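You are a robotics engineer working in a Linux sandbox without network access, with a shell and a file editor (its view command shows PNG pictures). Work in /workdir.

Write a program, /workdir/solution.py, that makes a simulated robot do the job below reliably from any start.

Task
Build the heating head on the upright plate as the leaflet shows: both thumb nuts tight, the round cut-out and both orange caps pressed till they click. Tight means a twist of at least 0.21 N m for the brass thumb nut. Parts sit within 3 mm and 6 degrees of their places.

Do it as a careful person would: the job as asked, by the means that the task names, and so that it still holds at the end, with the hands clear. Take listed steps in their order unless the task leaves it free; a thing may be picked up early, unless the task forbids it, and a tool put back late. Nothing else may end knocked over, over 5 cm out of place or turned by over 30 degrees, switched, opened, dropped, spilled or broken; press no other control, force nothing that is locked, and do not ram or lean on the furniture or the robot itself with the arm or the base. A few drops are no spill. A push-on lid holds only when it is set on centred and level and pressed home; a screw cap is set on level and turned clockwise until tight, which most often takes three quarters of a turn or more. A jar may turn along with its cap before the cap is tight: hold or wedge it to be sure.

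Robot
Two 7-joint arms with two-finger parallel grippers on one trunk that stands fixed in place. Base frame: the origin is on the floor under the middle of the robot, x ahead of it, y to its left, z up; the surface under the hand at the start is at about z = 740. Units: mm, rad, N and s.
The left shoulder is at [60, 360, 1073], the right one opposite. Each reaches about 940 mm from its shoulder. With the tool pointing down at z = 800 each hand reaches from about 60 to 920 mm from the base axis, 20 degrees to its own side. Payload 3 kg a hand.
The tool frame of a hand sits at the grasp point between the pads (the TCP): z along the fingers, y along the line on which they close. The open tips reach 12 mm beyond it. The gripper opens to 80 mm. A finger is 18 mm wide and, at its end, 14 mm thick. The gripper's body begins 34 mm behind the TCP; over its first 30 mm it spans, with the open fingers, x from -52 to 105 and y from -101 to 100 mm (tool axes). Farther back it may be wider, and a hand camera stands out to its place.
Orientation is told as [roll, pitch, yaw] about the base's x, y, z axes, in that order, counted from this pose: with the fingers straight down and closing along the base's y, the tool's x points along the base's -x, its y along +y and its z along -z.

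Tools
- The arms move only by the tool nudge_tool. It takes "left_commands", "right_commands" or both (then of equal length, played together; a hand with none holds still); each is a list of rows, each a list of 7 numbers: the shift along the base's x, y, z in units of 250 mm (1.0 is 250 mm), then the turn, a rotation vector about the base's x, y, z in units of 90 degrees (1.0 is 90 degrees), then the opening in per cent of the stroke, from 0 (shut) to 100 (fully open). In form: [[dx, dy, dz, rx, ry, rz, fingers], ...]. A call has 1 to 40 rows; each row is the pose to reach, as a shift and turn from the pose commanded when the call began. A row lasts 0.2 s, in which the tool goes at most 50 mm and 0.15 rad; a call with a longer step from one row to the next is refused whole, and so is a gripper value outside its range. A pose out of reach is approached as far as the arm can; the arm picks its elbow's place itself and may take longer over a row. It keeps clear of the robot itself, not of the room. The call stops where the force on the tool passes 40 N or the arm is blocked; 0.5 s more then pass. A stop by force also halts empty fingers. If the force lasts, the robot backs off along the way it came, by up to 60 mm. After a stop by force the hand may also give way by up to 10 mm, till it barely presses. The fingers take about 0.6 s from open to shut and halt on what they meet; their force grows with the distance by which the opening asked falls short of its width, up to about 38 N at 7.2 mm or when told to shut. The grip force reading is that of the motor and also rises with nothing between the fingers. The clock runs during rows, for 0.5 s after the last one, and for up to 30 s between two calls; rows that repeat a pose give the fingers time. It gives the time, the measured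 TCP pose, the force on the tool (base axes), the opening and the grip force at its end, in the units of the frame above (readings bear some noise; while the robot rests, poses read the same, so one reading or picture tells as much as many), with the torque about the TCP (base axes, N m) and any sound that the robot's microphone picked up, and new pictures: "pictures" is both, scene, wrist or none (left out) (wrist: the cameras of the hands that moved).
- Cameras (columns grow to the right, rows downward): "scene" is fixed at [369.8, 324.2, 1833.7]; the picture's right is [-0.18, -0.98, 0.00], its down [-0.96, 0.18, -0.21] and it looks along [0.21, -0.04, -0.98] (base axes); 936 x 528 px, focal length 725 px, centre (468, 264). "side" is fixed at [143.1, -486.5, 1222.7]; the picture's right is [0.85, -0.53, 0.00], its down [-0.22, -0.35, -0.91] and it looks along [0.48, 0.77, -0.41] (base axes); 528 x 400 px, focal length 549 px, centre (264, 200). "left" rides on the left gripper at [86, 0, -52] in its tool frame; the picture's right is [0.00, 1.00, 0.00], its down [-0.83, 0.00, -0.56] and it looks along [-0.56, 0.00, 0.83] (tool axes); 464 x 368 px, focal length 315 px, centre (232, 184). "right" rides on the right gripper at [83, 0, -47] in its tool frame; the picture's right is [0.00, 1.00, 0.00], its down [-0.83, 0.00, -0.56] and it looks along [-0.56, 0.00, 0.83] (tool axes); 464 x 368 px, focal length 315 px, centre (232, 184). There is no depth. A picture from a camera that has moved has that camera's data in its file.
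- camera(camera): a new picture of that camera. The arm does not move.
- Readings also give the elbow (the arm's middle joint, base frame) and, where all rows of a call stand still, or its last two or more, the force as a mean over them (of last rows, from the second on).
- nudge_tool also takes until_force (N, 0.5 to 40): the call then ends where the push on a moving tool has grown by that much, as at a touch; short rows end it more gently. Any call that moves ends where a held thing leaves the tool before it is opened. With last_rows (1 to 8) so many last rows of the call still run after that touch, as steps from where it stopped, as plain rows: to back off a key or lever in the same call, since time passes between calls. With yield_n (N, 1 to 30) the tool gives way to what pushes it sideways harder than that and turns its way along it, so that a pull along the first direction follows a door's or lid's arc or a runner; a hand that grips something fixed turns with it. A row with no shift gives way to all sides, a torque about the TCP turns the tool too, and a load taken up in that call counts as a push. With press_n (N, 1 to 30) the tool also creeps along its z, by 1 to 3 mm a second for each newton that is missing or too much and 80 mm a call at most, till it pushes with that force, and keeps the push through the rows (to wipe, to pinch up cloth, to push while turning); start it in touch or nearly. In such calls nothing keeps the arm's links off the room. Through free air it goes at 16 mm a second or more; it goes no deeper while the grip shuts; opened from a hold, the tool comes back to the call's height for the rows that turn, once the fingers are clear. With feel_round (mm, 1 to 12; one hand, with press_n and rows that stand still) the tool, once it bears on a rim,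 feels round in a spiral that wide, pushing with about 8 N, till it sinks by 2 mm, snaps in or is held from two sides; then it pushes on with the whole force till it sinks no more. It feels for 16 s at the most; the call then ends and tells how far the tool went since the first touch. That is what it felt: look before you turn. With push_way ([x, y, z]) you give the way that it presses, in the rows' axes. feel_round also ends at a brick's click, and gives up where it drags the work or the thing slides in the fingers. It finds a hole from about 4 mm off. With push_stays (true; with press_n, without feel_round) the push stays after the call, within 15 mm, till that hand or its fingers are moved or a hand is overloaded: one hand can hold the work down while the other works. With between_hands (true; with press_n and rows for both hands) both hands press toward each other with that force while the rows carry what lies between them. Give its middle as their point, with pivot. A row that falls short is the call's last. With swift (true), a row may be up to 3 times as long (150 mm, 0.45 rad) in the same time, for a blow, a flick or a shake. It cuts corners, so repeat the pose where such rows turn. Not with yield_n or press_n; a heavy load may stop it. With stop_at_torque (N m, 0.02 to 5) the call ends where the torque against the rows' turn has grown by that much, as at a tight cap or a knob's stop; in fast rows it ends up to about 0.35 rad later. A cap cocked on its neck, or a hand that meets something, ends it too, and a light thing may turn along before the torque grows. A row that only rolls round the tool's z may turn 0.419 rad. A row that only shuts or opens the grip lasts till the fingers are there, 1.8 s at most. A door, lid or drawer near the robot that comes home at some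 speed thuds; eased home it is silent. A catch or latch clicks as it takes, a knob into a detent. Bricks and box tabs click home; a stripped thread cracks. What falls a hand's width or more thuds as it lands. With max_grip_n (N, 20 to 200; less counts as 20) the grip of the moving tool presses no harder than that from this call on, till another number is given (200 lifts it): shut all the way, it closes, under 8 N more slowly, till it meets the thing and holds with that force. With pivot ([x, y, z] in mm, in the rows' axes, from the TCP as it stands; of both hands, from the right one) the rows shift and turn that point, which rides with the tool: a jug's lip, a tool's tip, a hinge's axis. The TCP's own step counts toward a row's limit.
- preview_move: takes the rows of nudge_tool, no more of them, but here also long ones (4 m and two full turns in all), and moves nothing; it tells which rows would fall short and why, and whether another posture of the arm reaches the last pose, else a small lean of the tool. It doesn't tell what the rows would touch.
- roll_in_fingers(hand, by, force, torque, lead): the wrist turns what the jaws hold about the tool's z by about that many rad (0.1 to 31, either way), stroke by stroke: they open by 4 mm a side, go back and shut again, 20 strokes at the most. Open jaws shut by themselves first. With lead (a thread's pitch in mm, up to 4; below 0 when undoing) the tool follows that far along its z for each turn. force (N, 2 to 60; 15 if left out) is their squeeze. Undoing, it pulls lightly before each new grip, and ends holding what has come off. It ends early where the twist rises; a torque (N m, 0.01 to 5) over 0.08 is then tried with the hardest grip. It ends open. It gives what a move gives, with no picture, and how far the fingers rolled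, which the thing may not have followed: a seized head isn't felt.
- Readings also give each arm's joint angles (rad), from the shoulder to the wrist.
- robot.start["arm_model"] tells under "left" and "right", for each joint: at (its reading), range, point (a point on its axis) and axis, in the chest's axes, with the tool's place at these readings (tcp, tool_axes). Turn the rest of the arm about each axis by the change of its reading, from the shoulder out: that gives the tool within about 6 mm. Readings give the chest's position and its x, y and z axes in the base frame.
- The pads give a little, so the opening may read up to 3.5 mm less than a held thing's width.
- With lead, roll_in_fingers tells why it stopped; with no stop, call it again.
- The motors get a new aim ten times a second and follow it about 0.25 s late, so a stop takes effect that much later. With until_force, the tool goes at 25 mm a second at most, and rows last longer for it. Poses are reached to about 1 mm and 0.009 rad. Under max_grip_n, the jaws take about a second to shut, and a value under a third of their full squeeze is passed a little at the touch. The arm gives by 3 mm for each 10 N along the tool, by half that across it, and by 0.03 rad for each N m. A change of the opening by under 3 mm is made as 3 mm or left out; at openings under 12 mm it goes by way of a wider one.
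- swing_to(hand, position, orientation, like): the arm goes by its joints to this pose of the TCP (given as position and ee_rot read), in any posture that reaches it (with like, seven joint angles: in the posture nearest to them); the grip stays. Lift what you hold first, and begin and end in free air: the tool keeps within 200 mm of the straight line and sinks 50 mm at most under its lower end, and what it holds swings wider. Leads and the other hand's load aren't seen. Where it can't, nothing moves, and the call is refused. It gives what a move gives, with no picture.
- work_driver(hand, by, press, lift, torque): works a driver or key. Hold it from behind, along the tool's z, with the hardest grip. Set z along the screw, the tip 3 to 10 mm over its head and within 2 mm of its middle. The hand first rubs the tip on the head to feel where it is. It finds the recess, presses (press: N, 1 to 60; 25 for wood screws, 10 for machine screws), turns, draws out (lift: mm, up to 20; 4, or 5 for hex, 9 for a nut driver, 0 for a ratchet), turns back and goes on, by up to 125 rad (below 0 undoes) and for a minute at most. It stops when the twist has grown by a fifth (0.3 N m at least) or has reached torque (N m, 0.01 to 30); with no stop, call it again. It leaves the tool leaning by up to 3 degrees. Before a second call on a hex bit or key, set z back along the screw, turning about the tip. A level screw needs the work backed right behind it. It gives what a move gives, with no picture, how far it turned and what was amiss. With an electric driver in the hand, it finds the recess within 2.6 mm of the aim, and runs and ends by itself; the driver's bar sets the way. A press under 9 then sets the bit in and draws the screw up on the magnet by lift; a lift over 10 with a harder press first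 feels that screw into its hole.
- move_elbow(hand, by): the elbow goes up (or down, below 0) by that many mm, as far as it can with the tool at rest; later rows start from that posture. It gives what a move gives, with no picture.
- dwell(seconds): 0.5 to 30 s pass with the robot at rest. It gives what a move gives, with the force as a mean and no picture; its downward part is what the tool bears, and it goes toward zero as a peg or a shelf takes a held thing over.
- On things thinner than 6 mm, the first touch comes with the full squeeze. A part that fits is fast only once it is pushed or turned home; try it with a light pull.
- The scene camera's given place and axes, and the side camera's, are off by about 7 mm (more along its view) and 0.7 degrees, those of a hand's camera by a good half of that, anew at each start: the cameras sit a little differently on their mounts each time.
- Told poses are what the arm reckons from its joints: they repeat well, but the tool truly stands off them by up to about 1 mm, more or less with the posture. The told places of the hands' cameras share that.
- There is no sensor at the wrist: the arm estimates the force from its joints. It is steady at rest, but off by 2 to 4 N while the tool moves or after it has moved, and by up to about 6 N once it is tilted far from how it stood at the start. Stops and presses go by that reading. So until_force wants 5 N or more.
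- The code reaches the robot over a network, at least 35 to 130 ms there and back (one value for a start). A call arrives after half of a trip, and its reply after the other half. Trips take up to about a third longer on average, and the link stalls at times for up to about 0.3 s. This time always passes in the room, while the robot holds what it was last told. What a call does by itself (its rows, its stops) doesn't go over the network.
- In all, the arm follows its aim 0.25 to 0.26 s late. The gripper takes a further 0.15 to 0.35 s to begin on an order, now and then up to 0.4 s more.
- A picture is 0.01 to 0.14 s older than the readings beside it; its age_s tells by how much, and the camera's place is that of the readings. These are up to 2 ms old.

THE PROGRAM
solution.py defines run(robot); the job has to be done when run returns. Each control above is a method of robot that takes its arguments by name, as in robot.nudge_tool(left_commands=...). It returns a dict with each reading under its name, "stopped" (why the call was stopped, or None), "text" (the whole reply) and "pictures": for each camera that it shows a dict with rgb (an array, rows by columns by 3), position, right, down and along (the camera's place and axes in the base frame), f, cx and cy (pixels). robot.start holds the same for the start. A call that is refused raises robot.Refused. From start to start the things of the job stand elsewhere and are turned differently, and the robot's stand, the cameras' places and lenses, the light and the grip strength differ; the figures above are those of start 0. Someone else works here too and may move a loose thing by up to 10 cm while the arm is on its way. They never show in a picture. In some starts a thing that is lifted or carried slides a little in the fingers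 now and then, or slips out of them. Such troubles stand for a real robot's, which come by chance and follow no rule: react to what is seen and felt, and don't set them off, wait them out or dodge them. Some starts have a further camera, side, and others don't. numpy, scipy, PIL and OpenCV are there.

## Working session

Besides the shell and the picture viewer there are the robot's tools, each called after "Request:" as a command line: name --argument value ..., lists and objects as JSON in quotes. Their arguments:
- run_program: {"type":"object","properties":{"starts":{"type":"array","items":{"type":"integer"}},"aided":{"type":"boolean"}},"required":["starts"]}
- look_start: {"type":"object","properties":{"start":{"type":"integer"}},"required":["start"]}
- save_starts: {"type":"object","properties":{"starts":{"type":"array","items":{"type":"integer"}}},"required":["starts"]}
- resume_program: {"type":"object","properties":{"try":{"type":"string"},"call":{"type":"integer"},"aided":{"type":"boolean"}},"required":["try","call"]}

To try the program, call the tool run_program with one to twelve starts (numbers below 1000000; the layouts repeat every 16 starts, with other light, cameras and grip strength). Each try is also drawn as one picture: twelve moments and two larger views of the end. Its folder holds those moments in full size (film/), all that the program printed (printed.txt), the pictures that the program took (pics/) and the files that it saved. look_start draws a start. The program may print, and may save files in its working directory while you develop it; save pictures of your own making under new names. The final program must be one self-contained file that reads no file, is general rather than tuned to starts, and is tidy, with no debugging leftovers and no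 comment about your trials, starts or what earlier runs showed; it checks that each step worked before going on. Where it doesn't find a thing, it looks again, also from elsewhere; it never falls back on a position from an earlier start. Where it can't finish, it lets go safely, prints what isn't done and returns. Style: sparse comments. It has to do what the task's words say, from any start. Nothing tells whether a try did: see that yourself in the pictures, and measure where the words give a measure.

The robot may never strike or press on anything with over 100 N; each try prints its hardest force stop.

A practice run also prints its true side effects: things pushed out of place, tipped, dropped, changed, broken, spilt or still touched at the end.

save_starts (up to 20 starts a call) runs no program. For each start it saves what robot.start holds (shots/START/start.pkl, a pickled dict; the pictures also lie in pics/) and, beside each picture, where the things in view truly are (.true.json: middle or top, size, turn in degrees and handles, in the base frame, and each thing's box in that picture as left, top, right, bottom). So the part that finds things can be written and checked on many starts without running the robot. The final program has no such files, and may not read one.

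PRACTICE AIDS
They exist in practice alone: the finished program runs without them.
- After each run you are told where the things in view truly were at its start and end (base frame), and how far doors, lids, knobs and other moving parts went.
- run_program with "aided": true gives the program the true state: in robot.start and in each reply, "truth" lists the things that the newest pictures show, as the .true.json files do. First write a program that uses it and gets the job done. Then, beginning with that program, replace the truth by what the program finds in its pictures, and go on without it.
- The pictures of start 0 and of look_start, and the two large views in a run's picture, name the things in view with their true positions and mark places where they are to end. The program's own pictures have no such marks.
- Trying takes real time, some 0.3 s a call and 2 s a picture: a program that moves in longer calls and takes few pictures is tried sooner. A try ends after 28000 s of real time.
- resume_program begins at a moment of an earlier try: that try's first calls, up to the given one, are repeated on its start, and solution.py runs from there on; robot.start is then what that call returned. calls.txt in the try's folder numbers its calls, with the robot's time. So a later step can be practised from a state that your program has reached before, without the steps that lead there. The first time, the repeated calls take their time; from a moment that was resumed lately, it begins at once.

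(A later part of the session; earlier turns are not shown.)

View /workdir/v/a.png

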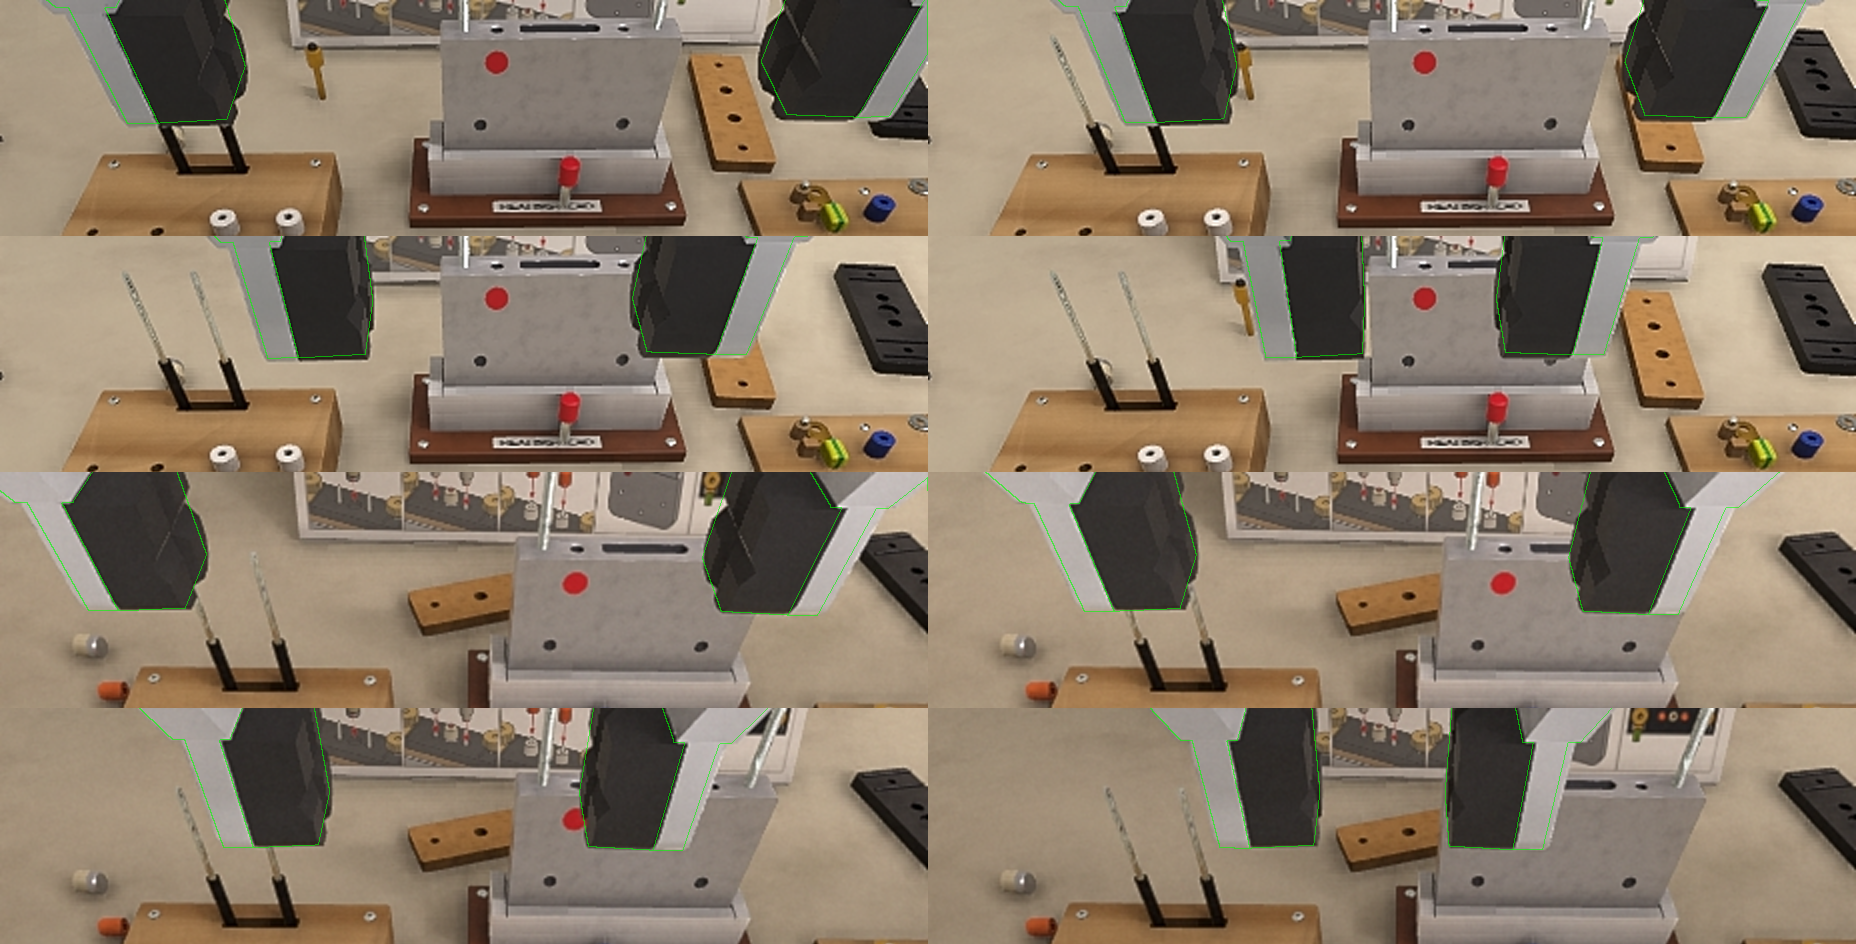

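```bash
cd /workdir && ls -la . src dev data | head -120 && wc -l src/* dev/*.py
```

```text
.:
total 60
drwxr-xr-x 11 agent agent 4096 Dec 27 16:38 .
drwxr-xr-x 22 root  root  4096 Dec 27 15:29 ..
drwx------  3 agent agent 4096 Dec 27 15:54 .config
drwxr-xr-x  2 agent agent 4096 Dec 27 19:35 data
drwxr-xr-x  3 agent agent 4096 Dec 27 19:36 dev
-rw-r--r--  1 agent agent  994 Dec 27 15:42 lib0.py
-rw-r--r--  1 agent agent  616 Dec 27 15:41 mont.py
drwxr-xr-x  2 agent agent 4096 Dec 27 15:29 pics
drwxr-xr-x 49 agent agent 4096 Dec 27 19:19 runs
drwxr-xr-x 18 agent agent 4096 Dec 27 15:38 shots
-rw-r--r--  1 agent agent 1026 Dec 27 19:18 solution.py
drwxr-xr-x  2 agent agent 4096 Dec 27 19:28 src
drwxr-xr-x  3 agent agent 4096 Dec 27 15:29 start0
drwxr-xr-x  2 agent agent 4096 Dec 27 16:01 v

data:
total 984536
drwxr-xr-x  2 agent agent     4096 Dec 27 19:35 .
drwxr-xr-x 11 agent agent     4096 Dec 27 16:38 ..
-rw-r--r--  1 agent agent     4162 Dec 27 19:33 scene_16.pk
-rw-r--r--  1 agent agent     4162 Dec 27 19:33 scene_17.pk
-rw-r--r--  1 agent agent     3998 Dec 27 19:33 scene_18.pk
-rw-r--r--  1 agent agent     4162 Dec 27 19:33 scene_19.pk
-rw-r--r--  1 agent agent     3998 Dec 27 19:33 scene_20.pk
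-rw-r--r--  1 agent agent     3994 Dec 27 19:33 scene_21.pk
-rw-r--r--  1 agent agent     3994 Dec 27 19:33 scene_22.pk
-rw-r--r--  1 agent agent     3991 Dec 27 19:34 scene_23.pk
-rw-r--r--  1 agent agent     4162 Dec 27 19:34 scene_24.pk
-rw-r--r--  1 agent agent     4162 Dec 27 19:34 scene_25.pk
-rw-r--r--  1 agent agent     4162 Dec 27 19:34 scene_26.pk
-rw-r--r--  1 agent agent     4162 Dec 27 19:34 scene_27.pk
-rw-r--r--  1 agent agent     4162 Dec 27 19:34 scene_28.pk
-rw-r--r--  1 agent agent     4162 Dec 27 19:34 scene_29.pk
-rw-r--r--  1 agent agent     4162 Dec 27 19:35 scene_30.pk
-rw-r--r--  1 agent agent     4162 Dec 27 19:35 scene_31.pk
-rw-r--r--  1 agent agent 11772215 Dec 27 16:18 syn_11_0.pkl
-rw-r--r--  1 agent agent 11652843 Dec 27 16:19 syn_11_1.pkl
-rw-r--r--  1 agent agent 11780263 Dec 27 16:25 syn_11_10.pkl
-rw-r--r--  1 agent agent 11811348 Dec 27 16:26 syn_11_11.pkl
-rw-r--r--  1 agent agent 11837587 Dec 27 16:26 syn_11_12.pkl
-rw-r--r--  1 agent agent 11626945 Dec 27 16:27 syn_11_13.pkl
-rw-r--r--  1 agent agent 11919874 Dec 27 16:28 syn_11_14.pkl
-rw-r--r--  1 agent agent 11711959 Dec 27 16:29 syn_11_15.pkl
-rw-r--r--  1 agent agent 12078352 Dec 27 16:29 syn_11_16.pkl
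-rw-r--r--  1 agent agent 12001586 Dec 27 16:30 syn_11_17.pkl
-rw-r--r--  1 agent agent 11781458 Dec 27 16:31 syn_11_18.pkl
-rw-r--r--  1 agent agent 11878548 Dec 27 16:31 syn_11_19.pkl
-rw-r--r--  1 agent agent 12041387 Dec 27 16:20 syn_11_2.pkl
-rw-r--r--  1 agent agent 11681241 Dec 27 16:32 syn_11_20.pkl
-rw-r--r--  1 agent agent 11854918 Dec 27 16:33 syn_11_21.pkl
-rw-r--r--  1 agent agent 11696011 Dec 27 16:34 syn_11_22.pkl
-rw-r--r--  1 agent agent 11917161 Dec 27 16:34 syn_11_23.pkl
-rw-r--r--  1 agent agent 11942102 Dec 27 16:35 syn_11_24.pkl
-rw-r--r--  1 agent agent 11822115 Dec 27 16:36 syn_11_25.pkl
-rw-r--r--  1 agent agent 11940259 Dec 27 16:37 syn_11_26.pkl
-rw-r--r--  1 agent agent 11823920 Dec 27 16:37 syn_11_27.pkl
-rw-r--r--  1 agent agent 12011580 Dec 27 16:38 syn_11_28.pkl
-rw-r--r--  1 agent agent 11805006 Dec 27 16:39 syn_11_29.pkl
-rw-r--r--  1 agent agent 11998461 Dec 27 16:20 syn_11_3.pkl
-rw-r--r--  1 agent agent 11756205 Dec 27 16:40 syn_11_30.pkl
-rw-r--r--  1 agent agent 11731357 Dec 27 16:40 syn_11_31.pkl
-rw-r--r--  1 agent agent 11944883 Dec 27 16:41 syn_11_32.pkl
-rw-r--r--  1 agent agent 11860973 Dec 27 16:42 syn_11_33.pkl
-rw-r--r--  1 agent agent 11798424 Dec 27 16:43 syn_11_34.pkl
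-rw-r--r--  1 agent agent 11937176 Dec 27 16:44 syn_11_35.pkl
-rw-r--r--  1 agent agent 11801944 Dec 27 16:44 syn_11_36.pkl
-rw-r--r--  1 agent agent 12036819 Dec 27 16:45 syn_11_37.pkl
-rw-r--r--  1 agent agent 11734396 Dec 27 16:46 syn_11_38.pkl
-rw-r--r--  1 agent agent 11945249 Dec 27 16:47 syn_11_39.pkl
-rw-r--r--  1 agent agent 11841060 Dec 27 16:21 syn_11_4.pkl
-rw-r--r--  1 agent agent 11911793 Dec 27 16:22 syn_11_5.pkl
-rw-r--r--  1 agent agent 11835127 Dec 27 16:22 syn_11_6.pkl
-rw-r--r--  1 agent agent 11840442 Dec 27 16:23 syn_11_7.pkl
-rw-r--r--  1 agent agent 11709667 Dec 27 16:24 syn_11_8.pkl
-rw-r--r--  1 agent agent 11730367 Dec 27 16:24 syn_11_9.pkl
-rw-r--r--  1 agent agent 12035858 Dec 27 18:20 syn_12_0.pkl
-rw-r--r--  1 agent agent 11861270 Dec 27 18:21 syn_12_1.pkl
-rw-r--r--  1 agent agent 11963725 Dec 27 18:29 syn_12_10.pkl
-rw-r--r--  1 agent agent 11898972 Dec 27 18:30 syn_12_11.pkl
-rw-r--r--  1 agent agent 11911325 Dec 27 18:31 syn_12_12.pkl
-rw-r--r--  1 agent agent 11977465 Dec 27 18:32 syn_12_13.pkl
-rw-r--r--  1 agent agent 11798777 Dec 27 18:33 syn_12_14.pkl
-rw-r--r--  1 agent agent 11894649 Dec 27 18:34 syn_12_15.pkl
-rw-r--r--  1 agent agent 11788923 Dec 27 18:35 syn_12_16.pkl
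-rw-r--r--  1 agent agent 11863204 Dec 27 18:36 syn_12_17.pkl
-rw-r--r--  1 agent agent 12019092 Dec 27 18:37 syn_12_18.pkl
-rw-r--r--  1 agent agent 11954887 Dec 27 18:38 syn_12_19.pkl
-rw-r--r--  1 agent agent 11828080 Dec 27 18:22 syn_12_2.pkl
-rw-r--r--  1 agent agent 12047796 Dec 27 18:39 syn_12_20.pkl
-rw-r--r--  1 agent agent 11785556 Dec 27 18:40 syn_12_21.pkl
-rw-r--r--  1 agent agent 11885947 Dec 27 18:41 syn_12_22.pkl
-rw-r--r--  1 agent agent 11728272 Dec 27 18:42 syn_12_23.pkl
-rw-r--r--  1 agent agent 11703220 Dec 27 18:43 syn_12_24.pkl
-rw-r--r--  1 agent agent 11828150 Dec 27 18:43 syn_12_25.pkl
-rw-r--r--  1 agent agent 11891172 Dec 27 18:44 syn_12_26.pkl
-rw-r--r--  1 agent agent 11872286 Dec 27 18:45 syn_12_27.pkl
-rw-r--r--  1 agent agent 11822147 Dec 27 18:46 syn_12_28.pkl
-rw-r--r--  1 agent agent 11763792 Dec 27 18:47 syn_12_29.pkl
-rw-r--r--  1 agent agent 11853090 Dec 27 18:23 syn_12_3.pkl
-rw-r--r--  1 agent agent 11816725 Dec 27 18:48 syn_12_30.pkl
-rw-r--r--  1 agent agent 11952884 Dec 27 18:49 syn_12_31.pkl
-rw-r--r--  1 agent agent 11934925 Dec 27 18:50 syn_12_32.pkl
-rw-r--r--  1 agent agent 12070767 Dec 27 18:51 syn_12_33.pkl
-rw-r--r--  1 agent agent 11898999 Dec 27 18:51 syn_12_34.pkl
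-rw-r--r--  1 agent agent 11550420 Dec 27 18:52 syn_12_35.pkl
-rw-r--r--  1 agent agent 11881541 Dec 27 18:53 syn_12_36.pkl
-rw-r--r--  1 agent agent 11965889 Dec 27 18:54 syn_12_37.pkl
-rw-r--r--  1 agent agent 11940259 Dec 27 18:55 syn_12_38.pkl
-rw-r--r--  1 agent agent 11815744 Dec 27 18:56 syn_12_39.pkl
-rw-r--r--  1 agent agent 11761558 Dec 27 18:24 syn_12_4.pkl
-rw-r--r--  1 agent agent 11931114 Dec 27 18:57 syn_12_40.pkl
-rw-r--r--  1 agent agent 11583260 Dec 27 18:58 syn_12_41.pkl
-rw-r--r--  1 agent agent 11787692 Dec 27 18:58 syn_12_42.pkl
-rw-r--r--  1 agent agent 11780601 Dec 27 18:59 syn_12_43.pkl
-rw-r--r--  1 agent agent 11971392 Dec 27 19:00 syn_12_44.pkl
-rw-r--r--  1 agent agent 11806301 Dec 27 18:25 syn_12_5.pkl
-rw-r--r--  1 agent agent 11990249 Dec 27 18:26 syn_12_6.pkl
   332 src/a_shapes.py
   133 src/b_arm.py
   257 src/c_sight.py
   239 src/d_plan.py
   138 src/e_scene.py
     5 dev/S.py
    48 dev/ba.py
    15 dev/build.py
    79 dev/dims.py
    42 dev/geo.py
    43 dev/harness.py
    44 dev/lab_survey.py
    60 dev/lib.py
    24 dev/mech.py
    70 dev/mech2.py
   133 dev/net.py
    25 dev/ovl.py
    33 dev/pv.py
    13 dev/seg.py
     8 dev/show.py
   311 dev/synth.py
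    16 dev/t1.py
    15 dev/t2.py
    25 dev/t3.py
    35 dev/t4.py
    20 dev/tex.py
  2163 total
```

```bash
cd /workdir && cat src/a_shapes.py src/b_arm.py
```

```text
"""Builds the heating head on the upright plate with the left arm.

A small segmentation network labels the hand camera's pictures, shape models are fitted to
those labels, and each part is picked and placed along collision-checked moves.
Units are mm, rad and N; a pose is a 4x4 matrix in the base frame.
"""
import base64
import io
import itertools
import lzma
from dataclasses import dataclass
from functools import cache, cached_property, partial

import cv2
import numpy as np
from scipy import ndimage
from scipy.spatial.transform import Rotation
from scipy.special import softmax

cv2.setNumThreads(1)

# ---------------------------------------------------------------- poses

X, Y, Z = np.eye(3)
DEG = np.pi / 180


def pose(position=(0, 0, 0), rotation=None):
    result = np.eye(4)
    result[:3, 3] = position
    if rotation is not None:
        result[:3, :3] = rotation
    return result


def shift(x=0.0, y=0.0, z=0.0):
    return pose((x, y, z))


def spin(vector):
    return cv2.Rodrigues(np.asarray(vector, float))[0]


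def turn(axis, angle):
    return pose(rotation=spin(np.multiply(axis, angle)))


def rotvec(matrix):
    return Rotation.from_matrix(matrix[:3, :3]).as_rotvec()


def inverse(frame):
    back = frame[:3, :3].T
    return pose(-back @ frame[:3, 3], back)


def apply(frame, points):
    return np.asarray(points) @ frame[:3, :3].T + frame[:3, 3]


def norm(vector):
    return float(np.linalg.norm(vector))


def unit(vector):
    return np.asarray(vector, float) / max(norm(vector), 1e-9)


def angle_between(a, b):
    return float(np.arccos(np.clip(unit(a) @ unit(b), -1, 1)))


def wrap(angle):
    return (angle + np.pi) % (2 * np.pi) - np.pi


def heading(vector):
    return float(np.arctan2(vector[1], vector[0]))


# ---------------------------------------------------------------- shapes

CLASSES = ("background rubber base plate rod wood tube link sensor bead spacer shield pad "
           "flange tag washer nut cutout bush cap leaflet clutter").split()
SIDE, FACE, MARK = range(3)
TABLE, PLATE_HEIGHT, STUD, WELL, PIN = 740.0, 113.7, 56.0, 37.0, 19.0
EITHER_WAY_UP = ("bead", "spacer", "washer", "pad")


class Mesh:
    """Triangles, each labelled with a class and with the kind of surface that it is."""

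    def __init__(self, triangles, labels):
        self.triangles = np.asarray(triangles, float).reshape(-1, 3, 3)
        self.labels = np.broadcast_to(labels, len(self.triangles))

    @cached_property
    def corners(self):
        """The corners of the box round it."""
        return np.array(list(itertools.product(*zip(self.triangles.min((0, 1)), self.triangles.max((0, 1))))))

    @cached_property
    def samples(self):
        """Some points spread evenly over it, and their classes."""
        points = (np.array([(6, 1, 1), (1, 6, 1), (1, 1, 6)]) / 8 @ self.triangles).reshape(-1, 3)
        chosen, distances = [0], np.full(len(points), np.inf)
        while len(chosen) < 50:
            distances = np.minimum(distances, np.linalg.norm(points - points[chosen[-1]], axis=1))
            chosen.append(distances.argmax())
        return points[chosen], self.labels[np.array(chosen) // 3] // 3

    def __add__(self, other):
        return join([self, other])

    def at(self, frame):
        return Mesh(apply(frame, self.triangles), self.labels)


def join(meshes):
    return Mesh(np.concatenate([m.triangles for m in meshes]), np.concatenate([m.labels for m in meshes]))


def label(name, kind):
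    return CLASSES.index(name) * 3 + kind


def band(lower, upper, name, kind):
    """The surface between two closed loops that run counterclockwise about z."""
    lower_next, upper_next = np.roll(lower, -1, 0), np.roll(upper, -1, 0)
    triangles = np.concatenate([np.stack([lower, lower_next, upper_next], 1),
                                np.stack([lower, upper_next, upper], 1)])
    area = np.cross(triangles[:, 1] - triangles[:, 0], triangles[:, 2] - triangles[:, 0])
    return Mesh(triangles[np.abs(area).sum(1) > 1e-6], label(name, kind))


def loop(outline, z):
    return np.column_stack([outline, np.full(len(outline), z)])


def circle(radius, count=24):
    angles = np.arange(count) * 2 * np.pi / count
    return np.column_stack([np.cos(angles), np.sin(angles)]) * radius * (1.006 if count == 24 else 1)


def rectangle(x, y, corner=0.0):
    signs = np.array([(1, 1), (-1, 1), (-1, -1), (1, -1)])
    if not corner:
        return signs * (x, y)
    angles = (np.arange(4)[:, None] + np.linspace(0, 1, 5)) * np.pi / 2
    arcs = np.stack([np.cos(angles), np.sin(angles)], -1) * corner
    return (arcs + signs[:, None] * (x - corner, y - corner)).reshape(-1, 2)


def lid(outline, z, name, kind, up=True):
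    rim, centre = loop(outline, z), loop(outline * 0 + outline.mean(0), z)
    return band(rim, centre, name, kind) if up else band(centre, rim, name, kind)


def prism(outline, low, high, name, ends=FACE):
    return (band(loop(outline, low), loop(outline, high), name, SIDE)
            + lid(outline, high, name, ends) + lid(outline, low, name, ends, False))


def lathe(name, profile, marks=(), count=24):
    """A turned shape from (radius, z) points; marks are the numbers of its marked segments."""
    return join([band(loop(circle(r0, count), z0), loop(circle(r1, count), z1), name,
                      MARK if i in marks else FACE if z0 == z1 else SIDE)
                 for i, ((r0, z0), (r1, z1)) in enumerate(zip(profile, profile[1:]))])


def sleeve(name, radius, height, bore, chamfer):
    return lathe(name, [(0, 0), (bore, 0), (radius - chamfer, 0), (radius, chamfer), (radius, height - chamfer),
                        (radius - chamfer, height), (bore, height), (0, height)], (0, 6))


def openings(name, holes, low, high):
    return join([lid(circle(radius) + (0, y), z, name, MARK, up)
                 for y, radius in holes for z, up in ((high + 0.05, True), (low - 0.05, False)) if np.isfinite(z)])


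def four_holes(outer, inner):
    return [(-STUD, outer), (-PIN, inner), (PIN, inner), (STUD, outer)]


def rod(radius, low, high, tip):
    return lathe("rod", [(radius, low), (radius, high - tip), (radius - 0.5 * tip, high), (0, high + 0.01)], count=12)


def element_mesh():
    angles = np.linspace(0, np.pi, 9)
    spokes = np.column_stack([0 * angles, -np.cos(angles), -np.sin(angles)])
    spokes = np.vstack([spokes[:1], spokes, spokes[-1:]])
    centres = spokes * PIN + (0, 0, PIN + 4)
    centres[[0, -1], 2] = 64
    section = circle(3.95, 12)
    rings = [c + section[:, :1] * X - section[:, 1:] * s for c, s in zip(centres, spokes)]
    pieces = [band(b, a, "tube", SIDE) for a, b in zip(rings, rings[1:])]
    for y in (-PIN, PIN):
        pieces += [lid(section + (0, y), 64, "tube", SIDE), rod(2, 64, 120, 2).at(shift(y=y))]
    return join(pieces)


def tag_mesh():
    ring = circle(8)
    blade = np.vstack([ring[18:], ring[:7], [(-19, 8), (-19, -8)]])
    return (prism(blade, 0, 1.8, "tag") + openings("tag", [(0, 3.4)], 0, 1.8)
            + prism(rectangle(5, 6, 2.5), -38, -19, "tag", SIDE).at(shift(z=5) @ turn(Y, 90 * DEG)))


def plate_mesh():
    """The origin lies in the middle of the top; the red dot faces -x and lies towards +y."""
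    dot = lid(circle(7), 0, "plate", MARK).at(shift(-11.05, WELL, -14) @ turn(Y, -90 * DEG))
    return join([prism(rectangle(11, 70), -74, 0, "plate"), dot,
                 openings("plate", [(-WELL, 3.5), (WELL, 4)], -np.inf, 0),
                 lid(rectangle(4.5, 23.5, 3), 0.05, "plate", MARK),
                 rod(2.95, 0, 48, 1.2).at(shift(y=STUD)), rod(2.95, 0, 48, 1.2).at(shift(y=-STUD))])


def holder_mesh():
    return prism(rectangle(21.5, 80.5), 10, 40, "plate") + prism(rectangle(45, 95), 0, 10, "base")


def board_mesh():
    pieces = [prism(rectangle(48, 84), 0, 8, "wood"), prism(rectangle(4, 5) + (8, 50), 8, 16, "wood", SIDE)]
    pieces += [prism(circle(2, 8) + (-28, y), 8, 13, "rod", SIDE) for y in (-66, -22, 22, 66)]
    for y in (-50, 50):
        pieces += [prism(circle(5, 12) + (26, y), 8, 16, "wood", SIDE),
                   prism(circle(2, 8) + (26, y), 16, 21, "rod", SIDE)]
    return join(pieces)


def rack_mesh():
    holes = openings("wood", [(-62, 4.8), (-22, 4.8), (22, 3.8), (62, 3.4)], -np.inf, 34).at(shift(-28))
    return prism(rectangle(48, 80), 0, 34, "wood") + holes + lid(rectangle(4.7, 24) + (30, 0), 34.05, "wood", MARK)


MESHES = {
    "plate": plate_mesh(), "holder": holder_mesh(), "rack": rack_mesh(), "board": board_mesh(),
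    "leaflet": prism(rectangle(148.5, 210), -3, 0, "leaflet", SIDE).at(shift(z=5) @ turn(Y, -60 * DEG) @ shift(148.5)),
    "element": element_mesh(), "tag": tag_mesh(),
    "link": lathe("link", [(0, 0), (2.7, 0.01), (3.5, 0.8), (3.5, 22), (6.5, 22.01), (6.5, 36.2), (5.7, 37), (0, 37)]),
    "sensor": lathe("sensor", [(0, 0), (2.2, 0.01), (3, 1), (3, 30)])
    + lathe("sensor", [(0, 30), (6.7, 30.01), (6.7, 41.7), (5.7, 42.5), (0, 42.51)], count=6)
    + lathe("sensor", [(3.9, 42.5), (3.9, 45.3), (3.3, 46), (0, 46)], (0, 1, 2)),
    "bead": sleeve("bead", 7.5, 13, 3.4, 0.7),
    "spacer": sleeve("spacer", 8, 18, 4.4, 0.7),
    "washer": sleeve("washer", 7.9, 1.8, 3.4, 0.2),
    "nut": lathe("nut", [(0, 0), (3.7, 0), (7, 0), (7, 5), (13.3, 5), (14, 5.7), (14, 14.3), (13.3, 15),
                         (3.7, 15), (0, 15)], (0, 8)),
    "cutout": lathe("cutout", [(0, 0), (7.2, 0), (8, 0.8), (8, 6), (8, 16.1), (7.3, 16.8), (2.5, 16.8), (2.5, 19.8),
                               (0, 19.81)], (0, 1, 2)),
    "bush": lathe("bush", [(0, 0), (3, 0), (4.5, 0), (4.5, 8), (7.5, 8), (7.5, 18.3), (6.8, 19), (3.4, 19),
                           (0, 19)], (0, 7)),
    "cap": lathe("cap", [(0, 0), (3.2, 0), (6.5, 0), (6.5, 14), (4.7, 16), (0, 16)], (0,)),
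    "shield": prism(rectangle(26.5, 74), 10, 12, "shield") + openings("shield", four_holes(3.5, 5.4), 10, 12)
    + join([prism(rectangle(1, 74) + (x, 0), 0, 10, "shield", SIDE) for x in (-25.5, 25.5)]),
    "pad": prism(rectangle(22, 72, 3), 0, 10, "pad") + openings("pad", four_holes(3.5, 5.4), 0, 10),
    "flange": prism(rectangle(25, 74, 6), 0, 10, "flange") + openings("flange", four_holes(3.5, 5.4), 0, 10)
    + openings("flange", [(0, 8.4)], -np.inf, 10)
    + join([prism(rectangle(21, 1) + (0, y), 10, 13, "flange", SIDE) for y in (-66.5, -45.5, 45.5, 66.5)]),
}
MESHES["stand"] = MESHES["holder"] + MESHES["plate"].at(shift(z=PLATE_HEIGHT))


def finger_mesh():
    """The finger on the +y side of the tool frame, with the jaws shut."""
    across = turn(X, -90 * DEG)
    rubber = prism(rectangle(9, 9.2, 2.5) + (0, -2.9), 0, 7.6, "rubber", SIDE).at(across)
    tip = prism(rectangle(8.7, 9.2, 2.5) + (0, -2.9), 7.6, 12, "background", SIDE).at(across)
    knee, root = rectangle(8.7, 2.5) + (0, 10.1), rectangle(10.5, 4.5) + (0, 21)
    return rubber + tip + band(loop(root, -26), loop(knee, -6.3), "background", SIDE)


FINGER = finger_mesh()


def fingers(width):
    one = FINGER.at(shift(y=width / 2))
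    return one + one.at(turn(Z, np.pi))


class Thing:
    """A shape at a pose in the base frame or, while it is held, in the tool frame."""

    def __init__(self, name, frame, held=False, shape=None):
        self.name, self.pose, self.held, self.shape = name, frame, held, shape or MESHES[name]

    @property
    def mesh(self):
        return self.shape.at(self.pose)

    @property
    def centre(self):
        return apply(self.pose, self.shape.corners.mean(0))

    def move(self, twist):
        """Shifts it by the first three numbers and turns it about its centre by the last three."""
        self.pose = pose(self.centre + twist[:3], spin(twist[3:])) @ pose(-self.centre) @ self.pose


def expand(counts):
    """For runs of the given lengths: each item's run and its place in that run."""
    owner = np.repeat(np.arange(len(counts)), counts)
    return owner, np.arange(len(owner)) - (np.cumsum(counts) - counts)[owner]


def rasterize(triangles, focal, centre, size):
    """Per pixel, the number of the nearest triangle (-1 for none) and its inverse depth."""
    width, height = size
    u, v, w = (triangles @ np.array([[focal, 0, 0], [0, focal, 0], [*centre, 1]])).T
    ahead, rows = w.min(0) > 1, v / np.maximum(w, 1)
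    top = np.where(ahead, np.ceil(rows.min(0)), 0).clip(0, height)
    bottom = np.where(ahead, np.floor(rows.max(0)), height).clip(-1, height - 1)
    ids = np.flatnonzero((bottom >= top) & (w.max(0) > 1) & (u.max(0) >= 0) & ((u - width * w).min(0) < 0))
    u, v, w = u[:, ids], v[:, ids], w[:, ids]
    i, j = [2, 0, 1], [1, 2, 0]
    a, b, c = v[i] * w[j] - w[i] * v[j], w[i] * u[j] - u[i] * w[j], u[i] * v[j] - v[i] * u[j]
    volume = (c * w).sum(0)
    owner, row = expand(np.where(volume > 1e-3, bottom[ids] - top[ids] + 1, 0).astype(int))
    y = top[ids][owner] + row
    slope, offset = np.where(a == 0, 1e-12, a)[:, owner], b[:, owner] * y + c[:, owner]
    cut = -offset / slope
    left = np.ceil(np.where(slope > 0, cut, 0).max(0) - 1e-6).clip(0, width)
    right = np.floor(np.where(slope < 0, cut, width).min(0) + 1e-6).clip(-1, width - 1)
    step = slope.sum(0) / volume[owner] * 2.0 ** 30
    first = step * left + offset.sum(0) / volume[owner] * 2.0 ** 30
    span, column = expand((right - left + 1).clip(0).astype(int))
    keys = (first[span] + step[span] * column).astype(np.int64) << 20 | (ids[owner] + 1)[span]
    buffer = np.zeros(width * height, np.int64)
    np.maximum.at(buffer, (y * width + left).astype(int)[span] + column, keys)
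    buffer = buffer.reshape(height, width)
    return (buffer & 0xFFFFF) - 1, (buffer >> 20) / 2.0 ** 30


# ---------------------------------------------------------------- arm

DOWN = pose(rotation=np.diag([-1.0, 1.0, -1.0]))
FULL_OPENING, TIP = 80.0, 12.0


def tool_pose(position, yaw=0.0, pitch=0.0, roll=0.0):
    """With the fingers down the camera lies towards -x; a positive pitch raises it."""
    return pose(position) @ turn(Z, yaw) @ turn(Y, pitch) @ turn(X, roll) @ DOWN


def blend(start, end, share):
    between = spin(rotvec(end @ inverse(start)) * share) @ start[:3, :3]
    return pose(start[:3, 3] + (end[:3, 3] - start[:3, 3]) * share, between)


def gap(start, end):
    return norm(end[:3, 3] - start[:3, 3]), norm(rotvec(end @ inverse(start)))


class Kinematics:
    def __init__(self, model, chest):
        self.zero = np.array(model["at"])
        self.axes = np.array([unit(axis) for axis in model["axis"]]) @ chest[:3, :3].T
        self.points = apply(chest, model["point"])
        self.tool = chest @ pose(model["tcp"], Rotation.from_matrix(np.transpose(model["tool_axes"])).as_matrix())
        self.low, self.high = np.transpose(model["range"])

    def forward(self, joints):
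        """For rows of joint angles: the tool poses, and each joint's axis and a point on it."""
        frame = np.tile(np.eye(4), (len(joints), 1, 1))
        axes, points = np.empty((2, len(joints), 7, 3))
        for i, (axis, point) in enumerate(zip(self.axes, self.points)):
            axes[:, i], points[:, i] = frame[:, :3, :3] @ axis, frame[:, :3, :3] @ point + frame[:, :3, 3]
            step = np.tile(np.eye(4), (len(joints), 1, 1))
            step[:, :3, :3] = Rotation.from_rotvec(np.outer(joints[:, i] - self.zero[i], axis)).as_matrix()
            step[:, :3, 3] = point - step[:, :3, :3] @ point
            frame = frame @ step
        return frame @ self.tool, axes, points

    def solve(self, targets):
        """Elbow-up postures for these tool poses, and each one's distance from trouble in rad."""
        targets = np.reshape(targets, (-1, 4, 4))
        offset = targets[:, :3, 3] - 200 * targets[:, :3, 2] - self.points[0]
        azimuth = np.arctan2(offset[:, 1], offset[:, 0])
        yaw = np.arctan2(-targets[:, 0, 1], targets[:, 1, 1])
        middle = (self.low[6] + self.high[6]) / 2
        joints = np.tile([0.0, 0.2, 0.0, 1.7, 0.0, 1.2, 0.0], (len(targets), 1))
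        joints[:, 0], joints[:, 6] = -azimuth, wrap(yaw - azimuth - middle) + middle
        ease = np.array([1, 1, 0.15, 1, 1, 1, 1])
        for _ in range(20):
            frames, axes, points = self.forward(joints)
            turned = Rotation.from_matrix(targets[:, :3, :3] @ frames[:, :3, :3].transpose(0, 2, 1))
            error = np.hstack([(targets[:, :3, 3] - frames[:, :3, 3]) / 400, turned.as_rotvec()])
            slopes = np.dstack([np.cross(axes, frames[:, None, :3, 3] - points) / 400, axes]) * ease[:, None]
            normal = slopes.transpose(0, 2, 1) @ slopes + 1e-3 * np.eye(6)
            step = ease * (slopes @ np.linalg.solve(normal, error[..., None]))[..., 0]
            joints = np.clip(joints + step / np.abs(step / 0.5).max(1, keepdims=True).clip(1), self.low, self.high)
        room = np.minimum(joints - self.low, self.high - joints).min(1)
        room = np.min([room, joints[:, 3] - 0.55, joints[:, 5] + 0.15], 0)
        return joints, np.where(np.abs(error).max(1) < 3e-3, room, -1.0)


class Arm:
    def __init__(self, robot, side):
        self.robot, self.side, self.reading = robot, side, robot.start
        self.opening, self.aim = self.width, self.pose

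    def read(self, name):
        return np.array(self.reading[f"{self.side}_{name}"], float)

    @property
    def pose(self):
        return pose(self.read("position"), Rotation.from_euler("xyz", self.read("ee_rot")).as_matrix()) @ DOWN

    @property
    def position(self):
        return self.read("position")

    @property
    def width(self):
        return float(self.read("width"))

    @property
    def force(self):
        return self.read("wrist_force")

    @property
    def joints(self):
        return self.read("joint angles")

    def call(self, control, **arguments):
        """Runs a control that leaves the tool at a place of its own choosing."""
        self.reading = getattr(self.robot, control)(hand=self.side, **arguments)
        self.aim = self.pose
        return self.reading["text"]

    def play(self, poses, **options):
        """One call with a row for each pose; tells why it ended early, if it did."""
        percent = np.clip(100 * self.opening / FULL_OPENING, 0, 100)
        rows = [[*(p[:3, 3] - self.aim[:3, 3]) / 250, *rotvec(p @ inverse(self.aim)) / (np.pi / 2), percent]
                for p in poses]
        self.reading = self.robot.nudge_tool(**{f"{self.side}_commands": np.array(rows).tolist()}, **options)
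        distance, angle = gap(self.pose, poses[-1])
        stopped = self.reading["stopped"]
        if stopped or "press_n" in options or "yield_n" in options:
            self.aim = self.pose
        elif distance > 1.3 + 0.3 * norm(self.force) or angle > 0.015:
            self.aim, stopped = self.pose, "off course"
        else:
            self.aim = blend(poses[-1], self.pose, 0.2 if norm(self.force) < 3 else 0)
        return stopped

    def move(self, *waypoints, step=40.0, rest=0, **options):
        """Straight lines through the waypoints; tells why the move ended early, if it did."""
        poses = [self.aim]
        for end in waypoints:
            start = poses[-1]
            distance, angle = gap(start, end)
            count = int(max(1, np.ceil(distance / step), np.ceil(angle / 0.13)))
            poses += [blend(start, end, (i + 1) / count) for i in range(count)]
        poses = poses[1:] + poses[-1:] * rest
        for first in range(0, len(poses), 36):
            stopped = self.play(poses[first:first + 36], **options)
            if stopped:
                return stopped
        return None

    def grip(self, opening, **options):
        self.opening = opening
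        self.play([self.aim] * 2, **options)
```

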